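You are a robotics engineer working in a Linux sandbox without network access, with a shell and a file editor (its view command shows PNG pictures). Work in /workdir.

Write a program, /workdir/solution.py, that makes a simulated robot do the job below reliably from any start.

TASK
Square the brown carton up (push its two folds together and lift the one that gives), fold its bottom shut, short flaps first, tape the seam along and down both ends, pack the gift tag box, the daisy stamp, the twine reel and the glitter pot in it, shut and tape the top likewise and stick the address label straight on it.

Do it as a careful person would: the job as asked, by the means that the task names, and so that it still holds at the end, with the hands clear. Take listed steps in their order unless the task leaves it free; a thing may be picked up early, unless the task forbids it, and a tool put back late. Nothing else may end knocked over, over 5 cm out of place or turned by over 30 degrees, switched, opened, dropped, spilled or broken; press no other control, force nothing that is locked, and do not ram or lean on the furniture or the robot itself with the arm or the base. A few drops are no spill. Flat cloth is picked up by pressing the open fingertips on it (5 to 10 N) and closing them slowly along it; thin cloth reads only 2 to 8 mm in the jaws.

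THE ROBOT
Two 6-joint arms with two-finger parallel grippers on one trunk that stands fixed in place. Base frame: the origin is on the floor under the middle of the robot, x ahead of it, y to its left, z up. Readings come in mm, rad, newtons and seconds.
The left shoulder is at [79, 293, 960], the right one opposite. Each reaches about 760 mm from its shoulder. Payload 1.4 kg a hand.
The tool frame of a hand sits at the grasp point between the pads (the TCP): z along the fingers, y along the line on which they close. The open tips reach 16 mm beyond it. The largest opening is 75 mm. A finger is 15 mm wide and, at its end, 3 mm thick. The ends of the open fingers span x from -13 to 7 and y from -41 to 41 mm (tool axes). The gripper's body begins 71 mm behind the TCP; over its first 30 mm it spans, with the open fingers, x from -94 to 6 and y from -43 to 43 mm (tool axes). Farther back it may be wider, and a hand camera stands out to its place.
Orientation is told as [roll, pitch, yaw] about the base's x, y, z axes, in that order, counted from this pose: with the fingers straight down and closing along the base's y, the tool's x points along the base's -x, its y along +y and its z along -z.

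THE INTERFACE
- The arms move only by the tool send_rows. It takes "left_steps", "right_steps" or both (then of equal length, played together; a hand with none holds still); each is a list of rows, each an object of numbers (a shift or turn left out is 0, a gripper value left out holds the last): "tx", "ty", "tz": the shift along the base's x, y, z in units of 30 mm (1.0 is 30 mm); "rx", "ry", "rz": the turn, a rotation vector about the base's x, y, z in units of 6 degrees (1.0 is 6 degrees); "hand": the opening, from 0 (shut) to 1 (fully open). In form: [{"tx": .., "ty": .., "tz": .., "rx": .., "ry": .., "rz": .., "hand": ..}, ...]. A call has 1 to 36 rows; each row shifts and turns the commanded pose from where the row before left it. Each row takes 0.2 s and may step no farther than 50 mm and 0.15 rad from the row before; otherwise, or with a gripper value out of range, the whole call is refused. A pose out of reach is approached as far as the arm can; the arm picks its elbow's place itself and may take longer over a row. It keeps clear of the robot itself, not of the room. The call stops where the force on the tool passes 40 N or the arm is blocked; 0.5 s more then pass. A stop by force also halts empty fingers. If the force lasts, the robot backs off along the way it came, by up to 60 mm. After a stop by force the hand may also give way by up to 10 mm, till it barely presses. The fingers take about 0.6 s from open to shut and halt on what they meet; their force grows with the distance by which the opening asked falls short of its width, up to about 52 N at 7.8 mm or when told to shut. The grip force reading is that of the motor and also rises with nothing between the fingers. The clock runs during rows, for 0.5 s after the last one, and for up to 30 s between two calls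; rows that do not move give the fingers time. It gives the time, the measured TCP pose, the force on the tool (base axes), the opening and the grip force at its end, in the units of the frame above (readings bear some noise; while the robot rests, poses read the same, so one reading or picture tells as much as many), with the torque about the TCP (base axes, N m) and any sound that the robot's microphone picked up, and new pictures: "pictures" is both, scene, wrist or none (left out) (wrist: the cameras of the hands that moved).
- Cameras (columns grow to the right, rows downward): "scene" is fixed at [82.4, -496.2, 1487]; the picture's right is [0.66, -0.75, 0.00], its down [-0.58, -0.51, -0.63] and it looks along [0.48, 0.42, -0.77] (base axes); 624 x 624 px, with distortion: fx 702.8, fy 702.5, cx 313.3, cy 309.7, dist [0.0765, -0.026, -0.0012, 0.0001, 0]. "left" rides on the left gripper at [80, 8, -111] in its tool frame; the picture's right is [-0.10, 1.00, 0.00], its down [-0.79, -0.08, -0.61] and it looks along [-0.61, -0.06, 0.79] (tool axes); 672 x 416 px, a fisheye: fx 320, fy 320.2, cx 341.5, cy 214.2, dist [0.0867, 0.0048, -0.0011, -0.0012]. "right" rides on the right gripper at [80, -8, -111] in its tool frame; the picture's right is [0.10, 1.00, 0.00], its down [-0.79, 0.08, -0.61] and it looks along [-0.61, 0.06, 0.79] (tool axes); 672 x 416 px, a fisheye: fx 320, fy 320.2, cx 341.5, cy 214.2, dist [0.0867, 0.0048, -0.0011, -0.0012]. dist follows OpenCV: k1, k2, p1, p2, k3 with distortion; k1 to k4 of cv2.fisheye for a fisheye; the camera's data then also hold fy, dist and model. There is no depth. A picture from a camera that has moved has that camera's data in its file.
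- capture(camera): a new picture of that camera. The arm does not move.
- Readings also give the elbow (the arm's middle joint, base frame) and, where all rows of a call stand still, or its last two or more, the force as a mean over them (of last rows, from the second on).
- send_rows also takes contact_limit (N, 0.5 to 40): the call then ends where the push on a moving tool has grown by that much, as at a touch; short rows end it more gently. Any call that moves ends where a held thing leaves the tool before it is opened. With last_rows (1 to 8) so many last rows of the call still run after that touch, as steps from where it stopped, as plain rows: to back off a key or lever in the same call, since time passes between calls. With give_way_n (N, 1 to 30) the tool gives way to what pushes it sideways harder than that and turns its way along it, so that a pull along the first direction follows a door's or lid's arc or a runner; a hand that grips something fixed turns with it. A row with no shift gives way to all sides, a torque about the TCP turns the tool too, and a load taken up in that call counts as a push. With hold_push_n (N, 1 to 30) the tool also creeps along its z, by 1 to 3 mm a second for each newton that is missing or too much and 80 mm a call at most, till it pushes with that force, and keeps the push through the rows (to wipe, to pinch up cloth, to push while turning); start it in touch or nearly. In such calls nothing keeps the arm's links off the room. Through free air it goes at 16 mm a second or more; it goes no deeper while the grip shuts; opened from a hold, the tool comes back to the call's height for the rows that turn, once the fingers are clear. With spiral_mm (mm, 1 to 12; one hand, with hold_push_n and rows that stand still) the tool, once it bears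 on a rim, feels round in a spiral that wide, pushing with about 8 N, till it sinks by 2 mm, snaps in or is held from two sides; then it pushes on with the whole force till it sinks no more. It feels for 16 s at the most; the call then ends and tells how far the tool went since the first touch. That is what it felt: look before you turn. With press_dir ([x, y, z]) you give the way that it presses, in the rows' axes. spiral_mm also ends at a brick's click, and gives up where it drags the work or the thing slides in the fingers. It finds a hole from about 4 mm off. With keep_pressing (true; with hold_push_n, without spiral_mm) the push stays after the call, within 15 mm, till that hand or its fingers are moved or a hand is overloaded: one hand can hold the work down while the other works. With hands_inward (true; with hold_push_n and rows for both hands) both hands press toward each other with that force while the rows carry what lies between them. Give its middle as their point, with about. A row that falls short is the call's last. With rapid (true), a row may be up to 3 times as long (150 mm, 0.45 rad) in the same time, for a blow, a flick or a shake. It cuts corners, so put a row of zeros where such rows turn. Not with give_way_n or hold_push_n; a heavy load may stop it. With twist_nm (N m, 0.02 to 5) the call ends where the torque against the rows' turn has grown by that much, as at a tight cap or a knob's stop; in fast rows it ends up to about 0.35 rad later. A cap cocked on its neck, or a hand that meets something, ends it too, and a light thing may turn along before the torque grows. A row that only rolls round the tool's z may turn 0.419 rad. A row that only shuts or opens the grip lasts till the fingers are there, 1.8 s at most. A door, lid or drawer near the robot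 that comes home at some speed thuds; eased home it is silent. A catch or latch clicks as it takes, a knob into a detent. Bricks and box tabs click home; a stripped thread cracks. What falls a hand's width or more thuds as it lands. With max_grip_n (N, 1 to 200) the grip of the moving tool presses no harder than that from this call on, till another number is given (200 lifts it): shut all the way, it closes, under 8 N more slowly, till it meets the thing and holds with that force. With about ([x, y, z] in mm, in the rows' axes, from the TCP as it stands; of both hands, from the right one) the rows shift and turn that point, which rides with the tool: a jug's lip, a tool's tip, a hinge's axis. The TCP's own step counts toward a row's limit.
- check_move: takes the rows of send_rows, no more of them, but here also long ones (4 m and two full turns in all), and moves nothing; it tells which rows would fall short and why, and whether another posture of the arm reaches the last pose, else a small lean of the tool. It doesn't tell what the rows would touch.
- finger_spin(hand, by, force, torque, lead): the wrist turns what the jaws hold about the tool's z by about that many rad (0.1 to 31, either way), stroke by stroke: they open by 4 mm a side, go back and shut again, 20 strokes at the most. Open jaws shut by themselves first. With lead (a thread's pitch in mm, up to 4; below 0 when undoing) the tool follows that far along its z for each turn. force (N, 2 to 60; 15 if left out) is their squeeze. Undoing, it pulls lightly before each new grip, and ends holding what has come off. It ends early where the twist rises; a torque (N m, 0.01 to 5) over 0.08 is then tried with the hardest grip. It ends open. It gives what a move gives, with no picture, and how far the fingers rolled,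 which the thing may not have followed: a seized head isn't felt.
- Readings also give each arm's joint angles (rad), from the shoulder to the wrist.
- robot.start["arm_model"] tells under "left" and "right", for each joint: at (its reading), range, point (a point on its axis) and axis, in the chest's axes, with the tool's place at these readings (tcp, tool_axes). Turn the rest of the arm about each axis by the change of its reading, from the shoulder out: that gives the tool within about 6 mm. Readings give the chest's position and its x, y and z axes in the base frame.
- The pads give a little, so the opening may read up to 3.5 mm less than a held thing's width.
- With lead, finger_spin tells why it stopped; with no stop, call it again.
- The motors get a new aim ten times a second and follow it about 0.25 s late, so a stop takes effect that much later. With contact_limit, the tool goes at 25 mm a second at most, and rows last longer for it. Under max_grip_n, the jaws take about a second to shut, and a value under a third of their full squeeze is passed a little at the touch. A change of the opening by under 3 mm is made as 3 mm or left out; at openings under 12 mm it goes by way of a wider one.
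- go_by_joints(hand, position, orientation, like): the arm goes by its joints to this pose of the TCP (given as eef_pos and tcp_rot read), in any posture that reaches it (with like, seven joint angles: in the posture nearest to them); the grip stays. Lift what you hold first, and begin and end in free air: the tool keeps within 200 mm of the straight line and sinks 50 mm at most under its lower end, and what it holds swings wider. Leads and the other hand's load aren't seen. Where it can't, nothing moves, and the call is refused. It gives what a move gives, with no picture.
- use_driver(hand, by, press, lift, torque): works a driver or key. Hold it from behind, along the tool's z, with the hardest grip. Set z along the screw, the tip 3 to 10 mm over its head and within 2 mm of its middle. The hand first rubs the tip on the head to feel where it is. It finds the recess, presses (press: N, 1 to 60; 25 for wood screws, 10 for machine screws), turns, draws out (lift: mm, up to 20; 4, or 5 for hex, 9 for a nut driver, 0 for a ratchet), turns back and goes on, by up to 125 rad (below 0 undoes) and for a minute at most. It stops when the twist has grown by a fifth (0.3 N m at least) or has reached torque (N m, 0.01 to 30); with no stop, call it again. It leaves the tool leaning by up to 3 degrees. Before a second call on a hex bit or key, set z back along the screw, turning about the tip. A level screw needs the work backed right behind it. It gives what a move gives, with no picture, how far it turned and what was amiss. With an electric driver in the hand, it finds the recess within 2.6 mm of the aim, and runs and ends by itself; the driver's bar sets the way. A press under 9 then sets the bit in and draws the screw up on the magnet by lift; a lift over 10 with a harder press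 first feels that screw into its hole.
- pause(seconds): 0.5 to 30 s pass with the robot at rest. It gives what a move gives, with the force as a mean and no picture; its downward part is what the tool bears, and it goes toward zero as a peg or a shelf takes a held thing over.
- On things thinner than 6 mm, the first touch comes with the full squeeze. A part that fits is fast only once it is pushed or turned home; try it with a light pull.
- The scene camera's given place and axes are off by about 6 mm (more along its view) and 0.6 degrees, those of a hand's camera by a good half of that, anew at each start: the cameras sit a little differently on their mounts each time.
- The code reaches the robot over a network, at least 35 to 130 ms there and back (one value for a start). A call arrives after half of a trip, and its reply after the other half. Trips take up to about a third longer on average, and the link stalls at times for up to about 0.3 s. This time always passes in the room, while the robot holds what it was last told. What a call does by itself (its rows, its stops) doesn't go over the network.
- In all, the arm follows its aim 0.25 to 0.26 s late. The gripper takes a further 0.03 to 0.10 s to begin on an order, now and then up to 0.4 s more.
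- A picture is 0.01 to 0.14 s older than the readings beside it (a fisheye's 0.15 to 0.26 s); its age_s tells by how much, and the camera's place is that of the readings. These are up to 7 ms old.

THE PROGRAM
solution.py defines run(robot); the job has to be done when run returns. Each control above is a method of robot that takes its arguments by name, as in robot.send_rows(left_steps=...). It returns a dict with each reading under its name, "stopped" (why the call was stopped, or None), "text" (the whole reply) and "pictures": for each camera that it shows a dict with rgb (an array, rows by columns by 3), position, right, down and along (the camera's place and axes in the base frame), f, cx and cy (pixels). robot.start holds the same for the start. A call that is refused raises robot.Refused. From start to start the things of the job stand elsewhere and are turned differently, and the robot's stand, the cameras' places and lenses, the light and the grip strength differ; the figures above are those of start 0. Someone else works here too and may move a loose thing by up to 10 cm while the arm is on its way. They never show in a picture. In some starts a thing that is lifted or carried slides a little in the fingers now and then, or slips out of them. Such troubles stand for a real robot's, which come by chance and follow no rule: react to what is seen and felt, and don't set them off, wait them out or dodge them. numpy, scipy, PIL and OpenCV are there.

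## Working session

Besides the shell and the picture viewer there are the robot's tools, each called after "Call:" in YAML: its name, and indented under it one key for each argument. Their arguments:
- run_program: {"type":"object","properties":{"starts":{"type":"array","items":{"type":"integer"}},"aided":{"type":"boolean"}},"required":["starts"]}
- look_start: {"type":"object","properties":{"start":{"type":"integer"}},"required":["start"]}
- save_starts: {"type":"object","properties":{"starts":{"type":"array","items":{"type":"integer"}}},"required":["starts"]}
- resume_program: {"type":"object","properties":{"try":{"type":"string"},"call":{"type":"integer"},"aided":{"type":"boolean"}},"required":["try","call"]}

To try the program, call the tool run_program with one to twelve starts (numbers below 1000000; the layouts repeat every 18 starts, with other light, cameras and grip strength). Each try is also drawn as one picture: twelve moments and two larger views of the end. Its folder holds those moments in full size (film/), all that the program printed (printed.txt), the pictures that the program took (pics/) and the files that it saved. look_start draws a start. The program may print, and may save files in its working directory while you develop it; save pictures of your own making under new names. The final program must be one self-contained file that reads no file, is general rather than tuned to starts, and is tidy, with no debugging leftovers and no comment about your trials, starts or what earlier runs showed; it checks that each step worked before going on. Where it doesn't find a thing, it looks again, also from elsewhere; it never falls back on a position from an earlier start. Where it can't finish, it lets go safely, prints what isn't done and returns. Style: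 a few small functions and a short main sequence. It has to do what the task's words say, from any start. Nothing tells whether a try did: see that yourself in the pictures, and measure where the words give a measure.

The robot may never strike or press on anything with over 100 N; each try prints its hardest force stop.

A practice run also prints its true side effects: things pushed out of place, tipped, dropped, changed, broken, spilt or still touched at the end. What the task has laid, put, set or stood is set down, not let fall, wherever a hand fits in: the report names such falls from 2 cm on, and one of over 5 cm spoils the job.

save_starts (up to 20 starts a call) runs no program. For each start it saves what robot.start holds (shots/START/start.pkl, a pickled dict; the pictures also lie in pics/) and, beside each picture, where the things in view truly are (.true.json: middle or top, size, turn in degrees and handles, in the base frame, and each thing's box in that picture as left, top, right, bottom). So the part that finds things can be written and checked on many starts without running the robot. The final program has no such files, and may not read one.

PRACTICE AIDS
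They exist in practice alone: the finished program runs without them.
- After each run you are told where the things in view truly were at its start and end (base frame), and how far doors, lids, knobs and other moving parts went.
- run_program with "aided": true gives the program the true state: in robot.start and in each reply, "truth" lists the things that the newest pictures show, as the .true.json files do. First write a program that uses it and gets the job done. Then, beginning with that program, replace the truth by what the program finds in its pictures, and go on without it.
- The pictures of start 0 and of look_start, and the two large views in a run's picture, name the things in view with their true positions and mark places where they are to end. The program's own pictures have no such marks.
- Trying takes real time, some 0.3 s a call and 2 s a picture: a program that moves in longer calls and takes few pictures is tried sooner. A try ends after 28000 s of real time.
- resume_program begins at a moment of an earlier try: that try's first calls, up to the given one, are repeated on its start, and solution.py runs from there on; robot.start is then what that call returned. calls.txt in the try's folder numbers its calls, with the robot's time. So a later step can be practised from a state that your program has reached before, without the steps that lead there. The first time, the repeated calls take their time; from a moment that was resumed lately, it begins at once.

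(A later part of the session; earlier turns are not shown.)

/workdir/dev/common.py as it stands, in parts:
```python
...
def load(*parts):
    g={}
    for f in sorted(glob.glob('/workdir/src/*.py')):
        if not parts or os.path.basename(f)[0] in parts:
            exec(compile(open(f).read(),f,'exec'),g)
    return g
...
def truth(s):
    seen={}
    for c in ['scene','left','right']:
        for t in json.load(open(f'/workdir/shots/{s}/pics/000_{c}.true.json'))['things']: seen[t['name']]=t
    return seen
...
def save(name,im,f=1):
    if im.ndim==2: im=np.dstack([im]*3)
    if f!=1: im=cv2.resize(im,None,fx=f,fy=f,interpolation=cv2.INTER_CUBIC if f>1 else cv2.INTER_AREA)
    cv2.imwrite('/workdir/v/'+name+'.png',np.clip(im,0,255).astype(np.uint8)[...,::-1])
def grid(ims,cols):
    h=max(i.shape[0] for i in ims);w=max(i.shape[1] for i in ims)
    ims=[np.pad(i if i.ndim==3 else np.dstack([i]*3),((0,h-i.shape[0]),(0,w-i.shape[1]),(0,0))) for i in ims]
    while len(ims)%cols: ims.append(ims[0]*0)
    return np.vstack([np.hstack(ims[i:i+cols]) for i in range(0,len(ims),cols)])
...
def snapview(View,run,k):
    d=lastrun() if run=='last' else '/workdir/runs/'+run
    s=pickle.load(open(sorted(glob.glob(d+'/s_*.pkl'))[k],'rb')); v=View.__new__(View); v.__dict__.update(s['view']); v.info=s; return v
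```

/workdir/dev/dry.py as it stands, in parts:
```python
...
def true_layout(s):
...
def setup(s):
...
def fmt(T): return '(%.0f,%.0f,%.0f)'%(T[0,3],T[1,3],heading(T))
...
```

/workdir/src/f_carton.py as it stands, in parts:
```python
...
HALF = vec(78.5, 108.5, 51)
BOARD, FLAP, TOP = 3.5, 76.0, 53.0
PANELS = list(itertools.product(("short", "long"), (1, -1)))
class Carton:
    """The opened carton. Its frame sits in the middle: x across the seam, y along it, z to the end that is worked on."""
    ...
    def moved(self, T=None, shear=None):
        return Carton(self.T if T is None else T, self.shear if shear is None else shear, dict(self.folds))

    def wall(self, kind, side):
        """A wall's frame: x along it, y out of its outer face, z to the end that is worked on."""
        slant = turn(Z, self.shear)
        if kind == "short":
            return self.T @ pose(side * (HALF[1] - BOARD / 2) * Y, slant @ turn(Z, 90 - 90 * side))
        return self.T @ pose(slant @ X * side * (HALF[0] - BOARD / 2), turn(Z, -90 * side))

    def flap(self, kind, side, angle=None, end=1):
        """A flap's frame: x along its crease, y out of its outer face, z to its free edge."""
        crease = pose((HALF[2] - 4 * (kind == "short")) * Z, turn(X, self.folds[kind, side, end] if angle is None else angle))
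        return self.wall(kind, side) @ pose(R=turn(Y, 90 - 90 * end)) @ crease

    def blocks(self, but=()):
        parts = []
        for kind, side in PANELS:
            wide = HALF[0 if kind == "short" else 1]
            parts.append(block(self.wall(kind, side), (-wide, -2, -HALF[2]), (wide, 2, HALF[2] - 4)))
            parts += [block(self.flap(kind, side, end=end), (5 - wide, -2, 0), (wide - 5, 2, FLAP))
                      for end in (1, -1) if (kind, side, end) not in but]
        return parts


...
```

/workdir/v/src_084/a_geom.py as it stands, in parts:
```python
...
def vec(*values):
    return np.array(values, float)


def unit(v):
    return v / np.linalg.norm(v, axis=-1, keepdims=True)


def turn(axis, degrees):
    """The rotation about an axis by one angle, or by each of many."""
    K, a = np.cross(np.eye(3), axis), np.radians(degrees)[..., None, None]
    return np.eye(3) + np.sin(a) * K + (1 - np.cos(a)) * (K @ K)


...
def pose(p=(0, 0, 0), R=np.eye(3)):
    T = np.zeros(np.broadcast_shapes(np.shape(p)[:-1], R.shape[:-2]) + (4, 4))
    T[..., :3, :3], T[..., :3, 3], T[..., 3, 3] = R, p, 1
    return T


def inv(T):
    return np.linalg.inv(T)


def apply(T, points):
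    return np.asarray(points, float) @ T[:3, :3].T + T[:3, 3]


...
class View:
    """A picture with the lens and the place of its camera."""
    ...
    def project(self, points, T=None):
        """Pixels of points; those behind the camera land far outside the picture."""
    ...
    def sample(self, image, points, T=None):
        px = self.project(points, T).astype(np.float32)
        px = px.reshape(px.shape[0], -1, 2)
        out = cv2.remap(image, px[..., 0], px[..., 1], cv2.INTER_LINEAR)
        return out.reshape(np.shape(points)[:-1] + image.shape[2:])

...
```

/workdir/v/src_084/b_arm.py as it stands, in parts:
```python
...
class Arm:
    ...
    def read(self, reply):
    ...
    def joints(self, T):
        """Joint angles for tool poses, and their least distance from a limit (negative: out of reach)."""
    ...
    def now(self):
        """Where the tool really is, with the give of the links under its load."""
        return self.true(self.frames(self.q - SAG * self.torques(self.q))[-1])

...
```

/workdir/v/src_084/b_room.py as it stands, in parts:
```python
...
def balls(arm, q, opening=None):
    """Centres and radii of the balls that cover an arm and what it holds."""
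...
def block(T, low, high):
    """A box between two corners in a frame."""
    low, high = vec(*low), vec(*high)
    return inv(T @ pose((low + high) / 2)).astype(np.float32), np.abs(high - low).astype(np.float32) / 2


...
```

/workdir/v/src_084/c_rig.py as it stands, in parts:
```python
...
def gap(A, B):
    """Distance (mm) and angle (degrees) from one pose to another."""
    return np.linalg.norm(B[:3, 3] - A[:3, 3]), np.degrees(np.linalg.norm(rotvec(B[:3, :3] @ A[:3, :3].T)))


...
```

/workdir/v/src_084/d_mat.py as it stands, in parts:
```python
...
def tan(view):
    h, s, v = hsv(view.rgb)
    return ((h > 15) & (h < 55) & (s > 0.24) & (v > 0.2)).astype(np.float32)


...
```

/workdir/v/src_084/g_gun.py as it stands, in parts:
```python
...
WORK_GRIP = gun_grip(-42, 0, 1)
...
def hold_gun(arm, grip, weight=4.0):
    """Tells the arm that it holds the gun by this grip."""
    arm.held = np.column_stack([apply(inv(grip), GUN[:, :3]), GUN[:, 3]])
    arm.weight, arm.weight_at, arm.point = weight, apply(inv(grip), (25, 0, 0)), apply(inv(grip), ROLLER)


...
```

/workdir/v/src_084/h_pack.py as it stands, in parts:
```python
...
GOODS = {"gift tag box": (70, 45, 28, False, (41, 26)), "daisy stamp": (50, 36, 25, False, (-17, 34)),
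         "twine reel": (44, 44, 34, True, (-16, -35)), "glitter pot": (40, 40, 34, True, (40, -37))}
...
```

View /workdir/v/a.png

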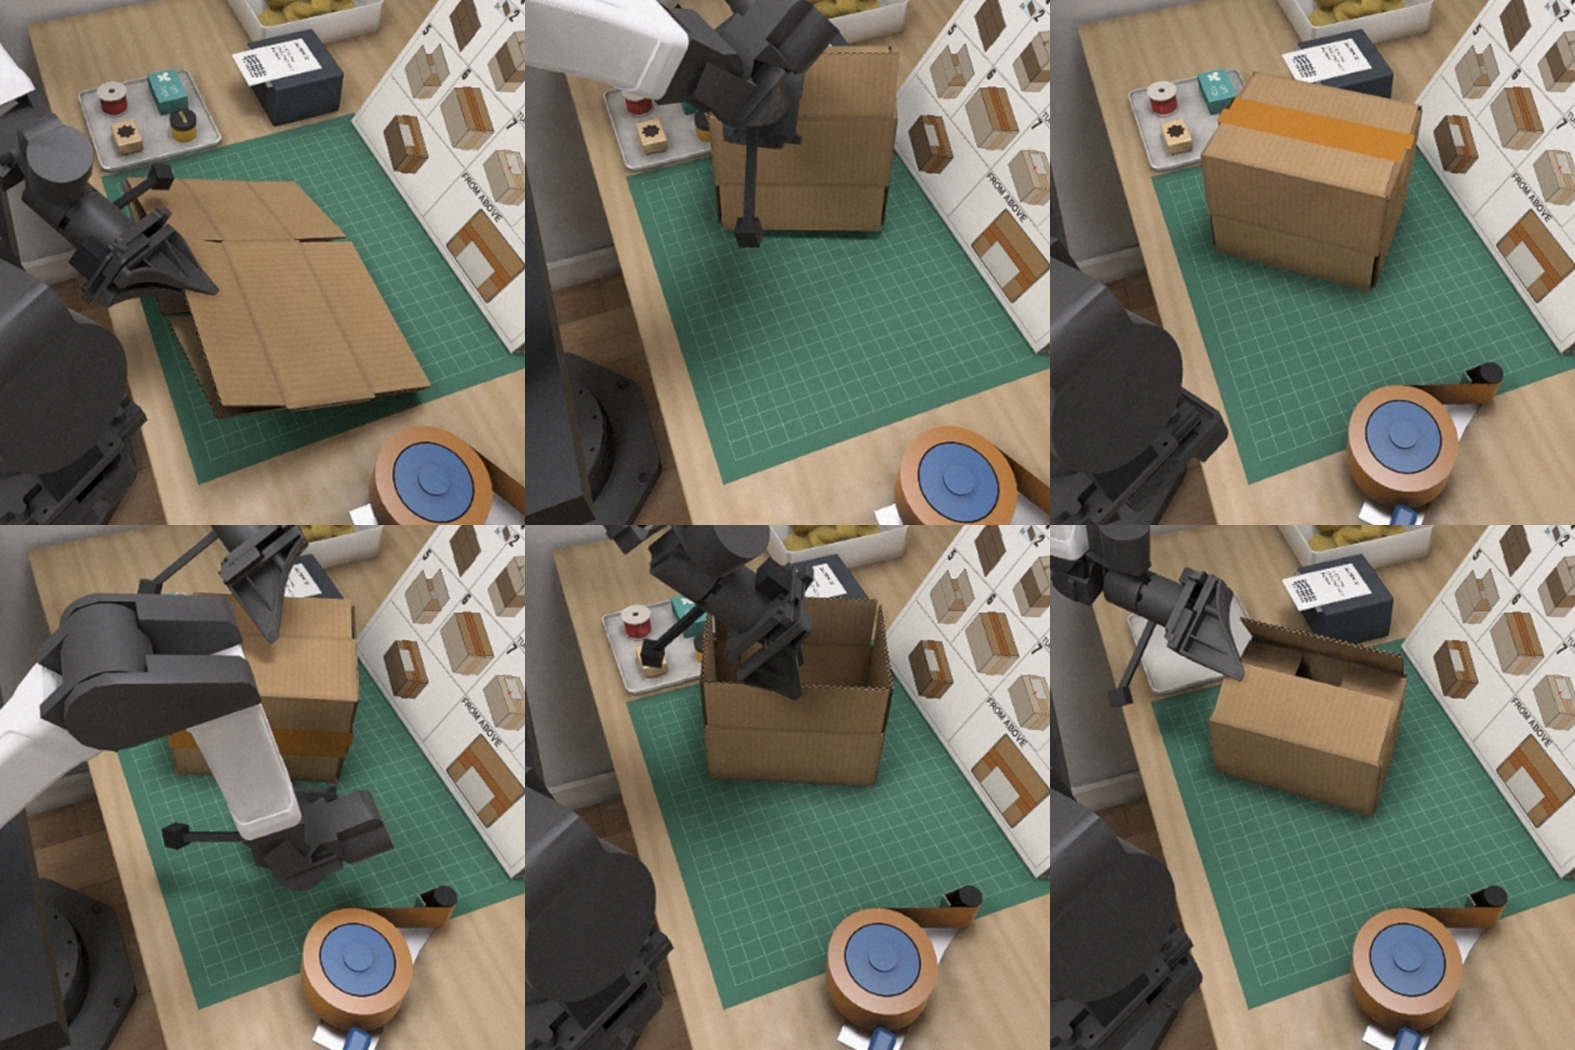

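```bash
cd /workdir/dev; cat > t51.py <<'E'
from common import *
g=load();globals().update(g)
for r,k in (('058',4),('082',15)):
    v=snapview(View,r+'_start16',k)
    for n,t in v.info['truth'].items():
        if any(w in n for w in ('flap','wall','carton','inside')): print(n,{a:b for a,b in t.items() if a not in('name','box','pixel_box')})
    print()
print(v.info['arms']['left'])
E
python3 t51.py | cut -c1-330
```

```text
brown carton {'centre': [481.0, -137.0, 883.0], 'size': [210.0, 101.0, 4.0], 'yaw': -22.0, 'tilt': 96, 'foot_top_z': [830.0, 936.0]}
inside {'top': [511.0, -61.0, 919.0], 'size': [198.0, 138.0], 'yaw': -22.0}
front bottom flap {'centre': [484.0, -122.0, 970.0], 'handles': [[455.0, -102.0, 998.0]], 'moves': 'turns', 'axis': [-0.93, 0.37, -0.03], 'pivot': [482.0, -131.0, 933.0], 'now': 8.2, 'shut_open': [90.0, 0.0]}
left bottom flap {'centre': [449.0, -38.0, 913.0], 'handles': [[485.0, -29.0, 906.0]], 'moves': 'turns', 'axis': [0.42, 0.9, -0.11], 'pivot': [415.0, -22.0, 918.0], 'now': 99.6, 'shut_open': [90.0, 0.0]}
back bottom flap {'centre': [531.0, -27.0, 924.0], 'handles': [[552.0, -67.0, 930.0]], 'moves': 'turns', 'axis': [0.93, -0.37, 0.03], 'pivot': [545.0, 8.0, 916.0], 'now': 85.4, 'shut_open': [90.0, 0.0]}
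left wall {'centre': [414.0, -27.0, 871.0], 'moves': 'turns', 'axis': [0.02, 0.11, 0.99], 'pivot': [447.0, 40.0, 863.0], 'now': 87.4, 'shut_open': [90.0, 0.0]}
right bottom flap {'centre': [578.0, -86.0, 923.0], 'handles': [[541.0, -96.0, 924.0]], 'moves': 'turns', 'axis': [-0.42, -0.9, 0.11], 'pivot': [613.0, -102.0, 924.0], 'now': 89.9, 'shut_open': [90.0, 0.0]}
front top flap {'centre': [480.0, -147.0, 795.0], 'handles': [[479.0, -151.0, 765.0]], 'moves': 'turns', 'axis': [0.93, -0.37, 0.03], 'pivot': [480.0, -143.0, 833.0], 'now': -0.5, 'shut_open': [90.0, 0.0]}
back wall {'centre': [545.0, 2.0, 866.0], 'moves': 'turns', 'axis': [0.02, 0.11, 0.99], 'pivot': [641.0, -39.0, 869.0], 'now': 92.6, 'shut_open': [90.0, 0.0]}
right wall {'centre': [612.0, -107.0, 877.0], 'moves': 'turns', 'axis': [0.02, 0.11, 0.99], 'pivot': [579.0, -175.0, 886.0], 'now': 87.4, 'shut_open': [90.0, 0.0]}
left top flap {'centre': [412.0, -37.0, 787.0], 'handles': [[411.0, -40.0, 757.0]], 'moves': 'turns', 'axis': [-0.42, -0.9, 0.11], 'pivot': [413.0, -33.0, 825.0], 'now': -0.6, 'shut_open': [90.0, 0.0]}

brown carton {'centre': [510.0, -36.0, 792.0], 'size': [210.0, 101.0, 4.0], 'yaw': -23.0, 'tilt': 90, 'foot_top_z': [742.0, 843.0]}
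back top flap {'centre': [455.0, -179.0, 881.0], 'handles': [[455.0, -179.0, 911.0]], 'moves': 'turns', 'axis': [-0.92, 0.4, 0.0], 'pivot': [455.0, -179.0, 843.0], 'now': -0.1, 'shut_open': [90.0, 0.0]}
left top flap {'centre': [385.0, -65.0, 877.0], 'handles': [[385.0, -66.0, 907.0]], 'moves': 'turns', 'axis': [0.35, 0.94, 0.0], 'pivot': [385.0, -65.0, 839.0], 'now': 0.7, 'shut_open': [90.0, 0.0]}
back wall {'centre': [455.0, -179.0, 792.0], 'moves': 'turns', 'axis': [0.0, 0.0, -1.0], 'pivot': [553.0, -219.0, 792.0], 'now': 92.6, 'shut_open': [90.0, 0.0]}
right top flap {'centre': [581.0, -149.0, 877.0], 'handles': [[580.0, -149.0, 907.0]], 'moves': 'turns', 'axis': [-0.35, -0.94, 0.0], 'pivot': [581.0, -149.0, 839.0], 'now': 0.7, 'shut_open': [90.0, 0.0]}
front top flap {'centre': [510.0, -36.0, 881.0], 'handles': [[510.0, -36.0, 911.0]], 'moves': 'turns', 'axis': [0.92, -0.4, 0.0], 'pivot': [510.0, -36.0, 843.0], 'now': 0.6, 'shut_open': [90.0, 0.0]}
left wall {'centre': [385.0, -65.0, 792.0], 'moves': 'turns', 'axis': [0.0, 0.0, -1.0], 'pivot': [360.0, -136.0, 792.0], 'now': 87.4, 'shut_open': [90.0, 0.0]}
right wall {'centre': [581.0, -150.0, 792.0], 'moves': 'turns', 'axis': [0.0, 0.0, -1.0], 'pivot': [606.0, -79.0, 792.0], 'now': 87.4, 'shut_open': [90.0, 0.0]}
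back bottom flap {'centre': [470.0, -144.0, 742.0], 'handles': [[513.0, -130.0, 742.0]], 'moves': 'turns', 'axis': [0.92, -0.4, 0.0], 'pivot': [455.0, -179.0, 742.0], 'now': 90.1, 'shut_open': [90.0, 0.0]}
left bottom flap {'centre': [420.0, -79.0, 746.0], 'handles': [[440.0, -112.0, 745.0]], 'moves': 'turns', 'axis': [-0.35, -0.94, 0.0], 'pivot': [385.0, -65.0, 746.0], 'now': 89.8, 'shut_open': [90.0, 0.0]}
front bottom flap {'centre': [495.0, -71.0, 742.0], 'handles': [[452.0, -85.0, 742.0]], 'moves': 'turns', 'axis': [-0.92, 0.4, 0.0], 'pivot': [510.0, -36.0, 742.0], 'now': 90.1, 'shut_open': [90.0, 0.0]}

(array([[  -0.59,    0.39,    0.7 ,  434.92],
       [   0.26,    0.92,   -0.29, -176.73],
       [  -0.76,    0.01,   -0.65,  938.48],
       [   0.  ,    0.  ,    0.  ,    1.  ]]), array([-0.98,  0.87, -0.66,  0.55,  0.4 , -0.36]), 44.8)
```

```bash
cd /workdir; cp -r src v/src_088; python3 - <<'E'
s=open('src/f_carton.py').read()
s=s.replace('''            wide = HALF[0 if kind == "short" else 1]
            parts.append(block(self.wall(kind, side), (-wide, -2, -HALF[2]), (wide, 2, HALF[2] - 4)))
            parts += [block(self.flap(kind, side, end=end), (5 - wide, -2, 0), (wide - 5, 2, FLAP))
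                      for end in (1, -1) if (kind, side, end) not in but]
''','''            wall = vec(HALF[0], BOARD / 2, HALF[2] - 4) if kind == "short" else vec(HALF[1], BOARD / 2, HALF[2])
            parts.append(block(self.wall(kind, side), -wall, wall))
            parts += [block(self.flap(kind, side, end=end), (SLOT - wall[0], -BOARD / 2, 0), (wall[0] - SLOT, BOARD / 2, FLAP))
                      for end in (1, -1) if (kind, side, end) not in but]
''').replace("BOARD, FLAP, TOP = 3.5, 76.0, 53.0","BOARD, FLAP, SLOT, TOP = 3.5, 76.0, 6.0, 53.0")
open('src/f_carton.py','w').write(s)
E
cat > src/f_see.py <<'E'


# ---------------------------------------------------------------- seeing the carton

def hidden(eye, points, blocks):
    """Whether the line from the eye to each point passes through a block."""
    found = np.zeros(len(points), bool)
    for T, half in blocks:
        start = apply(T, eye)
        ends = (np.stack([-half, half])[:, None] - start) / (apply(T, points) - start + 1e-9)
        found |= ends.min(0).max(1) < np.minimum(ends.max(0).min(1), 1)
    return found


def outline(view, blocks):
    """Points on the visible rims of blocks: each one's block, its place in that block, the way out of it, and whether only the room lies beyond."""
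    eye, marks = view.T[:3, 3], []
    for k, (T, half) in enumerate(blocks):
        for axis, signs in itertools.product(np.nonzero(half > 10)[0], ((1, 1), (1, -1), (-1, 1), (-1, -1))):
            corner = np.insert(signs, axis, 0)
            if (corner * apply(T, eye) > half).sum() == 1:
                for local in corner * half + np.arange(4 - half[axis], half[axis] - 3, 7)[:, None] * np.eye(3)[axis]:
                    out = unit(np.cross(T[axis, :3], apply(inv(T), local) - eye))
                    marks.append((k, local, out * np.sign(out @ (corner @ T[:3, :3]))))
    owners, places, outs = map(np.array, zip(*marks))
    points = on_blocks(blocks, owners, places)
    seen = ~hidden(eye, points + 0.3 * outs + 3 * unit(eye - points), blocks)
    return owners[seen], places[seen], outs[seen], ~hidden(eye, 2 * (points + 2.5 * outs) - eye, blocks)[seen]


def on_blocks(blocks, owners, places):
    frames = inv(np.array([T for T, _ in blocks], float))[owners]
    return np.einsum("nij,nj->ni", frames[:, :3, :3], places) + frames[:, :3, 3]


def clear_of_arms(rig, view):
    """The part of a picture in which no arm shows."""
    mask = np.ones(view.rgb.shape[:2], np.float32)
    for arm in rig.arms:
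        centres, radii = balls(arm, arm.joints(arm.now())[0], arm.width / 75)
        for pixel, size in zip(view.project(centres), (radii + 5) * view.focal[0] / np.linalg.norm(centres - view.T[:3, 3], axis=1)):
            cv2.circle(mask, tuple(map(int, pixel)), int(size), 0, -1)
    return mask


def varied(carton, x):
    """The carton shifted by x[0:2], turned by x[2], sheared by x[3] and with its upper flaps bent by x[4:8]."""
    middle = carton.T[:3, 3]
    slant = (turn(Z, carton.shear + x[3]) - turn(Z, carton.shear)) @ X * (HALF[0] - BOARD / 2)
    other = carton.moved(pose(middle + (*x[:2], 0), turn(Z, x[2])) @ pose(-middle) @ carton.T @ pose(slant), carton.shear + x[3])
    for (kind, side), more in zip(PANELS, x[4:]):
        other.folds[kind, side, 1] += more
    return other


def search_carton(view, clear, carton, reach, turns, shears):
    """The carton at that place nearby where its outline parts brown from the rest best."""
    kind = cv2.blur((2 * tan(view) - 1) * clear, (3, 3))
    shifts = vec(*itertools.product(np.arange(-reach, reach + 1, 6), np.arange(-reach, reach + 1, 6), [0]))
    options = []
    for turned, shear in itertools.product(turns, shears):
        blocks = varied(carton, (0, 0, turned, shear)).blocks()
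        owners, places, outs, outer = outline(view, blocks)
        points, outs = on_blocks(blocks, owners, places)[outer][::2] + shifts[:, None], outs[outer][::2]
        scores = (view.sample(kind, points - 5 * outs) - view.sample(kind, points + 5 * outs)).mean(1) - np.linalg.norm(shifts, axis=1) / 600
        options.append((scores.max() - abs(turned) / 200 - abs(shear) / 400, (*shifts[scores.argmax(), :2], turned, shear)))
    return varied(carton, max(options)[1])


def find_edges(view, clear, points, outs, reach):
    """How far out from each point the strongest edge lies (mm), and how much it counts."""
    r, g, b = np.log(cv2.split(cv2.GaussianBlur(view.rgb.astype(np.float32), (0, 0), 0.7) + 12))
    across = np.arange(-reach - 1.5, reach + 1.6, 0.5)
    along = unit(np.cross(outs, points - view.T[:3, 3]))[:, None, None] * vec(-3, -1, 1, 3)[:, None]
    patch = points[:, None, None] + outs[:, None, None] * across[:, None, None] + along
    colours = view.sample(np.dstack([0.6 * (r + g + b) / 3, r - g, (r + g) / 2 - b]), patch).mean(2)
    steps = np.linalg.norm(colours[:, 6:] - colours[:, :-6], axis=2)
    top = (steps * (1 - 0.5 * (across[3:-3] / reach) ** 2)).argmax(1)
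    strength = steps[np.arange(len(top)), top] * (top > 0) * (top < steps.shape[1] - 1)
    return across[3:-3][top], np.clip(strength / 0.3, 0, 1), view.sample(clear, patch).min((1, 2)) > 0.5


def fit_carton(sights, carton, spread):
    """Fits the carton to the edges in pictures. Returns it, and the share of its outline that was found."""
    x = np.zeros(8)
    for reach in (9, 7, 5, 3, 3):
        blocks, marks = varied(carton, x).blocks(), []
        for view, clear in sights:
            owners, places, outs, outer = outline(view, blocks)
            points = on_blocks(blocks, owners, places)
            offsets, weights, seen = find_edges(view, clear, points, outs, reach)
            marks.append([part[seen] for part in (owners, places, outs, points + offsets[:, None] * outs, weights * np.where(outer, 1, 0.6), outer)])
        owners, places, outs, found, weights, outer = map(np.concatenate, zip(*marks))

        def misses(x):
            return np.r_[weights * ((on_blocks(varied(carton, x).blocks(), owners, places) - found) * outs).sum(1), 2 * x / spread]

        fit = least_squares(misses, x, loss="soft_l1", f_scale=0.7, diff_step=None, x_scale=spread, max_nfev=8, jac=lambda x: np.column_stack([(misses(x + 0.2 * e) - misses(x)) / 0.2 for e in np.eye(8)]))
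        x = fit.x
    good = (np.abs(fit.fun[:-8]) < 1.5 * weights) & (weights > 0.25)
    return varied(carton, x), good[outer].mean(), good[outer].sum()
E
cd dev; cat > t52.py <<'E'
from common import *
import time
g=load();g['note']=print;globals().update(g)
import types
MOD=sys.modules['job']=types.ModuleType('job')
for n in('Rig','Arm','Carton','View'): setattr(MOD,n,g[n])
n,rig=pickle.load(open('/workdir/runs/083_start16/ck_top.pkl','rb'))
def model(T,off):
    """Carton from the truth."""
    c=T['brown carton'];P={k:v for k,v in T.items() if 'pivot' in v}
    w=[k for k in('left wall','right wall','back wall') if k in P]
    if not w: return None
    a=P[w[0]]['now'] if w[0]!='back wall' else 180-P[w[0]]['now']
    z=unit(vec(*P[w[0]]['axis']))
    y=turn(Z,c['yaw']+180)@X
    best=None
    for sy in(1,-1):
        yy=unit(sy*y-z*(z@y*sy));xx=np.cross(yy,z);R=np.column_stack([xx,yy,z])
        C=Carton(pose(vec(*c['centre'])+off,R)@pose(turn(Z,a-90)@X*76.75),a-90)
        e=sum(np.linalg.norm(C.wall(*{'left wall':('short',1),'right wall':('short',-1),'back wall':('long',1)}[k])[:3,3]-vec(*P[k]['centre'])-off) for k in w)
        if best is None or e<best[0]: best=e,C
    C=best[1]
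    for nm,(kind,side) in dict(left=('short',1),right=('short',-1),back=('long',1),front=('long',-1)).items():
        for en,end in(('bottom',1),('top',-1)):
            k=f'{nm} {en} flap'
            others=[P[q]['now'] for q in P if q.endswith(en+' flap') and (q.split()[0] in('left','right'))==(kind=='short')]
            allo=[P[q]['now'] for q in P if q.endswith(en+' flap')]
            C.folds[kind,side,end]=P[k]['now'] if k in P else others[0] if others else max(allo) if allo else 0
    if z[2]<-0.7:
        C=Carton(C.T@pose(R=turn(Y,180)),-C.shear,{(k,s if k=='short' else -s,-e):v for (k,s,e),v in C.folds.items()})
    return C if best[0]<15 else None
def setarms(info):
    for a in rig.arms:
        T,q,w=info['arms'][a.side];a.q=q;a.width=w;a.push=np.zeros(3);a.held=np.zeros((0,4));a.weight=0
        if a.side=='right' and 19<w<24: hold_gun(a,WORK_GRIP)
def draw(v,C,clear,f=2):
    im=cv2.resize((v.rgb*(0.6+0.4*clear[...,None])).astype(np.uint8),None,fx=f,fy=f,interpolation=cv2.INTER_CUBIC);B=C.blocks();o,p,outs,outer=outline(v,B)
    for px,ou in zip(v.project(on_blocks(B,o,p)),outer): cv2.circle(im,tuple(np.int32((px+.5)*f)),1,(255,0,0) if ou else (0,255,255),-1)
    c=np.int32(v.project(C.T[:3,3])*f);h=int(130*f)
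    return np.pad(im,((h,h),(h,h),(0,0)))[c[1]:c[1]+2*h,c[0]:c[0]+2*h]
OFF=vec(-9,-2,0)
if __name__=='__main__':
    ims=[];rng=np.random.default_rng(0)
    for r,k in (('058',0),('069',6),('082',15),('086',4),('086',0),('064',2)):
        v=snapview(View,r+'_start16',k);C=model(v.info['truth'],OFF);setarms(v.info);clear=clear_of_arms(rig,v)
        t=time.time();F,q,n=fit_carton([(v,clear)],C,vec(20,20,10,5,6,6,6,6))
        print(r,k,F.T[:3,3]-C.T[:3,3],gap(F.T,C.T)[1],F.shear-C.shear,[round(F.folds[k,s,1]-C.folds[k,s,1]) for k,s in PANELS],q,n,time.time()-t)
        ims.append(draw(v,F,clear))
    save('a',grid(ims,3))
E
python3 t52.py
```

```text
058 0 [1.74 5.41 1.4 ] 0.4461753066775779 1.162836911267533 [0, -3, -1, -4] 0.9032258064516129 168 0.8457443714141846
069 6 [-2.07  3.97  0.  ] 0.08758389807908719 0.8598561243803542 [0, 0, -8, -17] 0.888 222 0.9894125461578369
082 15 [-2.82  3.8   0.  ] 0.08199198970387783 -0.18239897970799213 [1, 0, 1, -1] 1.0 185 0.8427319526672363
086 4 [-1.19  1.59  0.  ] 0.3071857960075997 0.818055019501009 [0, -5, 0, -3] 0.9805825242718447 202 0.8965885639190674
086 0 [-2.48  2.86  0.  ] 0.6393570221399067 1.4851901562621679 [0, -3, -2, 0] 1.0 126 0.8531863689422607
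064 2 [-2.12  1.11 -0.  ] 1.1724318254440818 0.7094191125658038 [0, 2, 0, 0] 0.8636363636363636 152 0.7691540718078613
```

View /workdir/v/a.png

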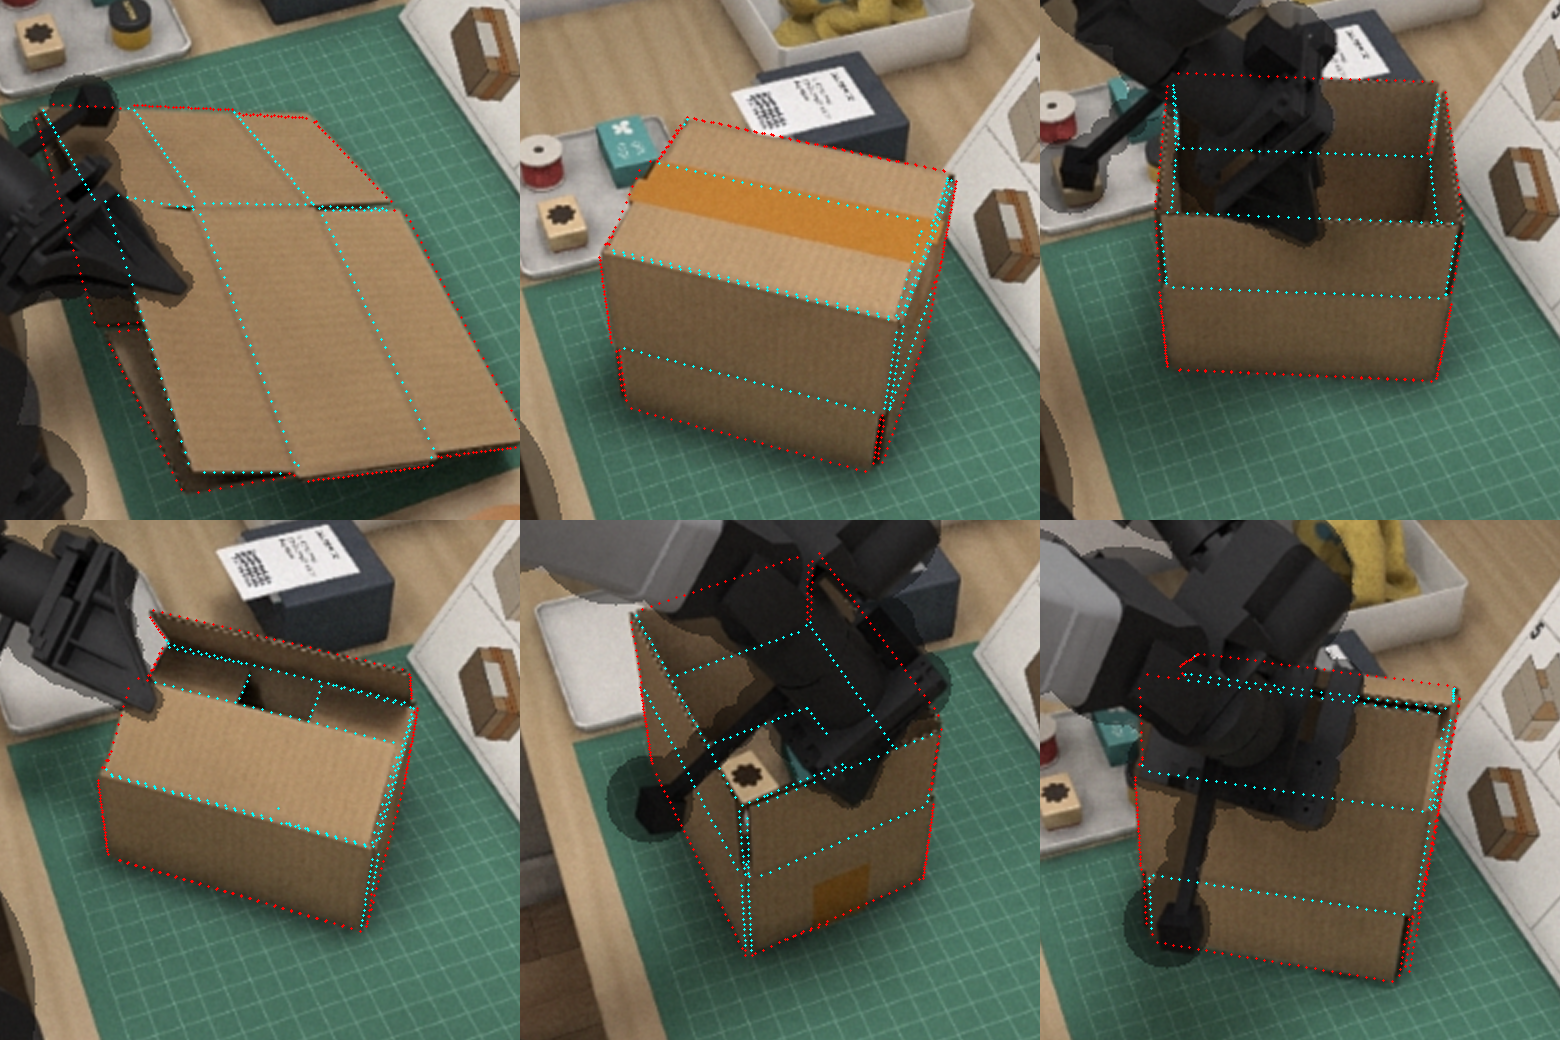

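```bash
cd /workdir/dev; cat > t53.py <<'E'
from t52 import *
OFF=vec(-11,1,0);rng=np.random.default_rng(0);ims=[]
fs=[f for f in sorted(glob.glob('/workdir/runs/0[5-8]*/s_*.pkl'))]
part=int(sys.argv[1])
for f in fs[part::6]:
    s=pickle.load(open(f,'rb'));v=View.__new__(View);v.__dict__.update(s['view'])
    if v.fisheye or 'brown carton' not in s['truth']: continue
    C=model(s['truth'],OFF)
    if C is None or 0.02<abs(C.T[2,2])<0.9997: continue
    setarms(s);clear=clear_of_arms(rig,v)
    big=rng.random()<0.3
    x=np.r_[rng.uniform(-1,1,2)*(70 if big else 15),rng.uniform(-1,1)*(15 if big else 6),rng.uniform(-3,3),rng.normal(0,4,4)]
    G=varied(C,x);t=time.time()
    S=search_carton(v,clear,G,102,np.arange(-20,21,5),[0])
    t1=time.time()-t
    F,q,n=fit_carton([(v,clear)],S,vec(20,20,10,5,6,6,6,6))
    e=F.T[:3,3]-C.T[:3,3]
    print(f[14:17],os.path.basename(f)[2:-4],x[:4].round(),'search',np.round(gap(S.T,C.T)),'fit',e[:2].round(1),'%.1f %.1f'%(gap(F.T,C.T)[1],F.shear-C.shear),[round(F.folds[k,s,1]-C.folds[k,s,1]) for k,s in PANELS],'q %.2f n %d t %.1f %.1f'%(q,n,t1,time.time()-t))
    if np.linalg.norm(e)>3.5: ims.append(draw(v,F,clear,1.4))
if ims: save('a%d'%part,grid(ims[:8],4))
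E
export OMP_NUM_THREADS=1; (python3 t53.py 0 > /tmp/a0 &  python3 t53.py 3 > /tmp/a3; wait); cat /tmp/a0 /tmp/a3
```

```text
053 02_held [ -7. -14.  -6.   2.] search [61.  1.] fit [-60.2  -3.9] 6.7 4.2 [1, 5, 4, -2] q 0.65 n 73 t 0.5 1.4
054 04_k8 [  9. -15.   4.  -3.] search [2. 1.] fit [0.1 2.8] 0.3 0.9 [-5, -14, 0, 4] q 0.95 n 162 t 0.5 1.4
056 02_cut [-11. -66. -11.   1.] search [2. 1.] fit [1.  1.5] 0.6 1.2 [1, 4, -2, -3] q 0.93 n 216 t 0.5 1.3
058 03_folded [ 6.  5.  2. -1.] search [4. 3.] fit [-0.4 -0.1] 0.3 1.0 [-1, 2, -1, 0] q 0.96 n 189 t 0.5 1.3
060 00_folded [12. 13. -2.  0.] search [2. 2.] fit [0.2 2.5] 0.2 1.1 [2, -3, -2, 0] q 0.98 n 180 t 0.5 1.5
063 01_folded [-8.  4. -5.  2.] search [3. 0.] fit [-2.3  0.8] 0.2 -0.2 [3, -4, -2, 0] q 0.63 n 110 t 0.5 1.3
065 01_folded [-10.  -1.   4.  -2.] search [4. 4.] fit [0.3 0. ] 0.6 0.8 [-3, -3, 1, 0] q 0.98 n 209 t 0.5 1.2
068 04_down [-6.  5. -4.  3.] search [8. 4.] fit [0.9 2.1] 0.5 0.8 [3, -6, 1, -6] q 0.93 n 201 t 0.5 1.3
069 03_steady [14. -0. -1.  1.] search [1. 1.] fit [0.4 2. ] 0.1 0.9 [-6, -6, 4, -2] q 0.95 n 212 t 0.5 1.3
070 01_tip [ 1.  9. -1.  1.] search [4. 1.] fit [-0.4  0.2] 0.2 -0.2 [-15, 3, 2, 5] q 0.83 n 97 t 0.5 1.5
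071 00_up [ 14. -15.   4.   3.] search [1. 1.] fit [ 0.6 -1.3] 0.1 0.5 [-3, 1, 4, 1] q 0.92 n 61 t 0.5 1.3
074 00_turn [-1. -8.  4.  3.] search [3. 1.] fit [-0.2  0.7] 0.2 -0.3 [-1, -6, 3, -5] q 0.74 n 86 t 0.5 1.4
074 06_turn [ 32.  16. -14.   1.] search [2. 1.] fit [-0.3  0.2] 0.4 1.6 [1, 0, 2, 3] q 0.82 n 84 t 0.5 1.3
078 03_turn [ 48. -61.  -5.  -0.] search [56.  5.] fit [ 46.5 -43.7] 2.7 1.3 [3, 4, 0, -5] q 0.39 n 43 t 0.5 1.4
082 00_tip0.0 [ -8. -11.  -3.   1.] search [3. 2.] fit [-0.  -0.7] 0.3 0.9 [-5, -8, -17, -21] q 0.79 n 103 t 0.5 1.5
083 02_down [10.  4.  6. -1.] search [5. 1.] fit [-0.7 -0.3] 0.0 1.4 [1, -1, 0, -1] q 0.98 n 175 t 0.5 1.3
083 08_down [ 12. -14.   4.  -1.] search [4. 1.] fit [-0.5 -0.6] 0.1 1.7 [-8, -2, -1, -1] q 0.96 n 130 t 0.5 1.5
083 14_down [-7.  6.  5. -2.] search [3. 0.] fit [0.1 0.3] 0.6 1.6 [0, 0, 0, -1] q 0.95 n 174 t 0.5 1.4
085 01_folded [14.  8. -2. -1.] search [2. 2.] fit [-0.9  0.1] 0.5 1.4 [7, -3, 0, -1] q 0.96 n 135 t 0.5 1.4
086 02_folded [ -6. -10.   5.   2.] search [1. 0.] fit [-1.   0.1] 1.2 1.3 [-1, 2, -1, 0] q 0.97 n 148 t 0.5 1.4
086 08_along [ -8. -11.   2.   1.] search [4. 2.] fit [ 0.6 -0.2] 0.3 0.7 [1, 0, -3, 1] q 0.95 n 190 t 0.5 1.4
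088 03_lay2 [-9.  1.  0. -2.] search [5. 0.] fit [-0.2 -0.6] 0.1 0.7 [-7, 5, -1, -24] q 0.88 n 196 t 0.6 1.6
051 01_longs [ -7. -14.  -6.   2.] search [1. 1.] fit [-0.6 -0.5] 0.0 1.1 [0, 0, -1, -1] q 0.90 n 184 t 0.5 1.3
054 01_k3 [  9. -15.   4.  -3.] search [2. 1.] fit [-0.6 -0.4] 0.3 1.2 [-5, -3, -2, -7] q 0.97 n 106 t 0.5 1.3
055 01_along [-11. -66. -11.   1.] search [2. 1.] fit [-0.1  1.7] 0.0 0.8 [2, 4, 0, -2] q 0.88 n 196 t 0.5 1.2
059 00_folded [ 6.  5.  2. -1.] search [4. 2.] fit [0.2 1.3] 0.6 1.2 [-2, -3, -2, 1] q 0.98 n 181 t 0.5 1.4
062 01_p [12. 13. -2.  0.] search [2. 2.] fit [-1.   0.4] 0.8 0.1 [6, 7, 3, 3] q 0.77 n 141 t 0.5 1.3
064 01_folded [-8.  4. -5.  2.] search [3. 0.] fit [-0.3 -0.1] 0.1 1.0 [-1, -5, -1, 0] q 0.98 n 192 t 0.5 1.5
068 01_corner [-10.  -1.   4.  -2.] search [4. 4.] fit [-0.8 -0.2] 0.4 1.0 [-3, -2, -5, 1] q 0.95 n 125 t 0.5 1.2
069 00_wall [-6.  5. -4.  3.] search [3. 1.] fit [-0.2  1.1] 0.4 1.7 [3, -9, 0, 2] q 0.94 n 103 t 0.4 1.3
069 06_taped [14. -0. -1.  1.] search [7. 1.] fit [-0.   0.8] 0.1 0.7 [-7, -7, -13, -20] q 0.90 n 217 t 0.5 1.4
070 04_tip [ 1.  9. -1.  1.] search [10.  1.] fit [ 0.6 -4.6] 0.2 -5.1 [-5, 3, 2, 5] q 0.74 n 42 t 0.5 1.3
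074 03_turn [ 14. -15.   4.   3.] search [1. 1.] fit [-0.7  1.6] 0.1 0.1 [-11, 1, 3, 1] q 0.87 n 95 t 0.5 1.3
078 00_turn [-1. -8.  4.  3.] search [3. 1.] fit [ 0.5 -0.2] 0.6 1.0 [-1, -8, -10, -20] q 0.94 n 136 t 0.5 1.5
082 15_stood [ 32.  16. -14.   1.] search [5. 1.] fit [-1.3  1. ] 0.1 0.2 [1, 0, 1, -1] q 0.96 n 181 t 0.5 1.4
084 00_dragged [ 48. -61.  -5.  -0.] search [1. 0.] fit [-0.8 -1. ] 0.2 1.3 [1, 0, 0, -1] q 0.97 n 158 t 0.5 1.4
085 04_trouble [ -8. -11.  -3.   1.] search [3. 2.] fit [ 0.3 -1.5] 0.2 0.8 [-3, -3, 0, -7] q 0.93 n 185 t 0.5 1.4
086 05_pressed [10.  4.  6. -1.] search [4. 1.] fit [ 0.1 -0.5] 0.0 0.8 [4, -15, 4, 1] q 0.99 n 171 t 0.5 1.3
086 11_cut [ 12. -14.   4.  -1.] search [4. 1.] fit [-0.  -0.4] 0.3 0.7 [-8, 0, -4, 1] q 1.00 n 190 t 0.5 1.4
088 00_over [-7.  6.  5. -2.] search [5. 0.] fit [-0.  -0.8] 0.1 0.8 [-7, 1, -2, -26] q 0.94 n 223 t 0.6 1.4
```

```bash
cd /workdir/dev; cat > t54.py <<'E'
from dry import *
ims=[]
for s in range(18):
    d=true_layout(s);M=inv(d['mat'])
    print(s,'mat',fmt(d['mat']),'L',apply(M,(60,300,960))[:2].round(),'R',apply(M,(60,-300,960))[:2].round(),*[k+fmt(M@d[k]) for k in('flat','gun','label','tray','leaflet')])
    if s in(16,1,10,5,13,14):
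        rig,d,f=setup(s);im=np.full((520,520,3),255,np.uint8)
        def P(p): return np.int32(np.stack([260-p[...,1]*.36,440-p[...,0]*.36],-1))
        def poly(T,h,c): cv2.polylines(im,[P(apply(T,vec([1,1,0],[1,-1,0],[-1,-1,0],[-1,1,0])*h))],True,c,1)
        for n,gr in rig.room.items():
            for T,h in gr[:2 if n=='walls' else 9]: poly(inv(T)@pose(-h[2]*Z),h,(0,0,0))
        poly(d['mat'],vec(200,230,0),(0,160,0));poly(d['flat']@pose(-75*Y),vec(127,180,0),(200,120,0))
        for a in rig.arms:
            for r in(20,400,570): cv2.circle(im,tuple(P(a.base)),int(r*.36),(150,150,255),1)
        cv2.putText(im,str(s),(5,20),0,.7,(255,0,0),2);ims.append(im)
save('a',grid(ims,3))
E
python3 t54.py
```

```text
0 mat (531,-159,-0) L [-471.  458.] R [-471. -142.] flat(-39,43,-16) gun(-26,-329,6) label(79,331,2) tray(-111,317,-2) leaflet(192,0,-10)
1 mat (430,-151,0) L [-369.  452.] R [-371. -148.] flat(-55,37,-5) gun(50,-314,3) label(65,294,-4) tray(-109,324,-0) leaflet(173,-0,-1)
2 mat (437,-93,-0) L [-379.  392.] R [-376. -208.] flat(-50,70,3) gun(3,-282,12) label(63,277,0) tray(-108,299,11) leaflet(194,0,1)
3 mat (543,-146,-0) L [-484.  445.] R [-483. -155.] flat(-39,74,-7) gun(-31,-310,16) label(60,296,1) tray(-105,308,3) leaflet(190,0,8)
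4 mat (596,-201,-1) L [-542.  495.] R [-535. -105.] flat(-58,75,-24) gun(-50,-271,9) label(71,304,9) tray(-119,325,-16) leaflet(193,0,-3)
5 mat (588,236,45) L [-330.  418.] R [-753.   -8.] flat(-73,59,-14) gun(-30,-345,3) label(68,308,-4) tray(-116,334,-11) leaflet(191,0,11)
6 mat (462,-138,0) L [-398.  441.] R [-403. -159.] flat(-57,65,10) gun(-2,-303,-5) label(87,306,-1) tray(-89,311,-0) leaflet(198,0,-2)
7 mat (544,-194,-0) L [-487.  490.] R [-483. -110.] flat(-43,66,-14) gun(10,-285,-2) label(50,287,5) tray(-127,321,-5) leaflet(196,0,3)
8 mat (482,-195,0) L [-419.  497.] R [-423. -103.] flat(-72,62,2) gun(44,-314,-0) label(67,296,-3) tray(-100,312,-0) leaflet(192,0,3)
9 mat (464,-144,-0) L [-405.  443.] R [-404. -157.] flat(-25,62,-20) gun(-4,-308,-9) label(83,306,-14) tray(-95,317,0) leaflet(198,0,-1)
10 mat (380,-156,-0) L [-320.  456.] R [-320. -144.] flat(-77,66,4) gun(56,-330,9) label(83,322,-14) tray(-89,319,-5) leaflet(188,0,3)
11 mat (579,-154,-0) L [-520.  453.] R [-519. -147.] flat(-65,66,4) gun(2,-335,3) label(74,314,-4) tray(-95,318,6) leaflet(195,0,5)
12 mat (448,-98,-0) L [-391.  395.] R [-386. -205.] flat(-53,77,-19) gun(-17,-299,8) label(62,314,5) tray(-125,322,-7) leaflet(191,0,-5)
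13 mat (573,178,46) L [-270.  453.] R [-700.   35.] flat(-71,76,9) gun(38,-310,3) label(90,361,-10) tray(-89,364,-19) leaflet(164,0,-8)
14 mat (593,234,45) L [-332.  423.] R [-755.   -3.] flat(-59,57,1) gun(-29,-332,1) label(84,315,0) tray(-115,334,0) leaflet(185,0,0)
15 mat (580,-195,-0) L [-522.  492.] R [-519. -108.] flat(-54,43,8) gun(-15,-291,-16) label(66,281,-5) tray(-111,317,0) leaflet(187,0,-0)
16 mat (474,-195,0) L [-413.  496.] R [-414. -104.] flat(-59,57,0) gun(-29,-332,0) label(96,298,-0) tray(-103,318,-0) leaflet(185,0,0)
17 mat (489,-184,1) L [-423.  490.] R [-430. -110.] flat(-59,55,0) gun(-30,-332,-0) label(84,286,-1) tray(-115,309,-1) leaflet(185,-0,-0)
```

View /workdir/v/a.png

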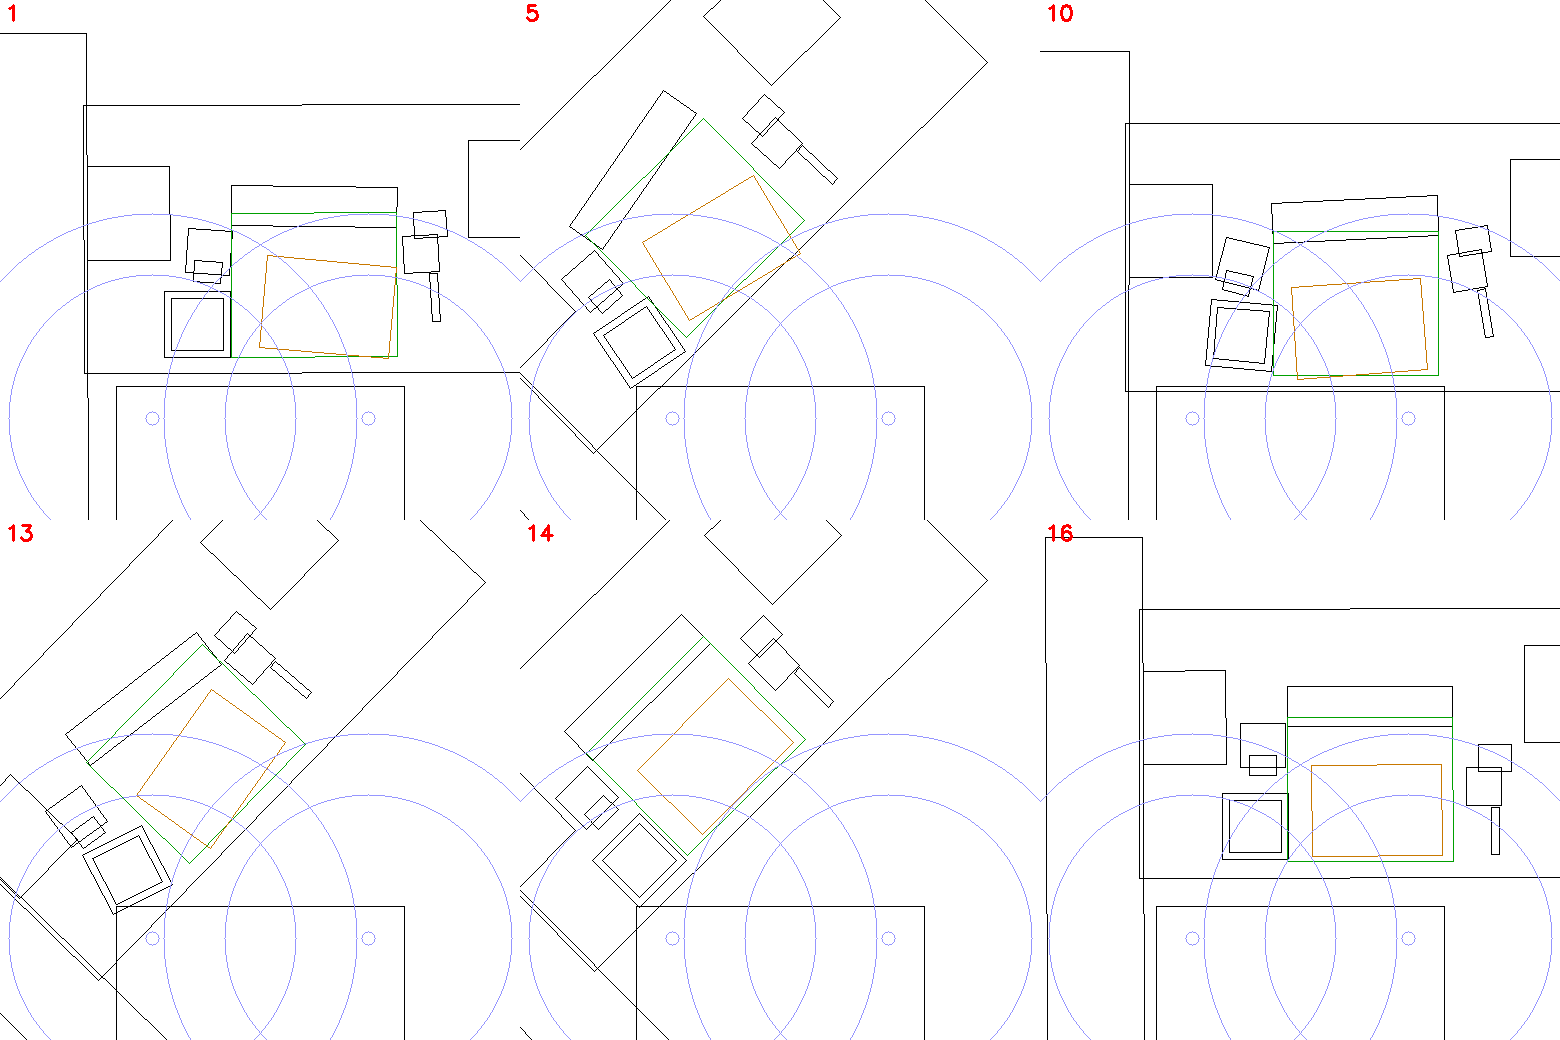

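```bash
cd /workdir/dev; cat > t55.py <<'E'
from common import *
g=load();g['note']=print;globals().update(g)
ims=[]
for s in range(18):
    st=start(s);v=View(st['pictures']['scene']);t=truth(s)
    c=np.mean([t[n]['centre'] for n in GOODS if n in t],0) if any(n in t for n in GOODS) else None
    if c is None: continue
    p=np.int32(v.project(c));im=np.pad(v.rgb,((80,80),(80,80),(0,0)))[p[1]+20:p[1]+140,p[0]+20:p[0]+140]
    im=cv2.resize(im,None,fx=2,fy=2,interpolation=cv2.INTER_CUBIC);cv2.putText(im,str(s),(3,16),0,.6,(255,255,0),2);ims.append(im)
top=grid(ims,6)
w=[cv2.resize(cv2.imread(f)[...,::-1],(480,297)) for f in sorted(glob.glob('/workdir/runs/083_start16/s_*above.png'))[:6]]
save('a',grid([top,grid(w,3)],1))
E
python3 t55.py
```

```text
(no output)
```

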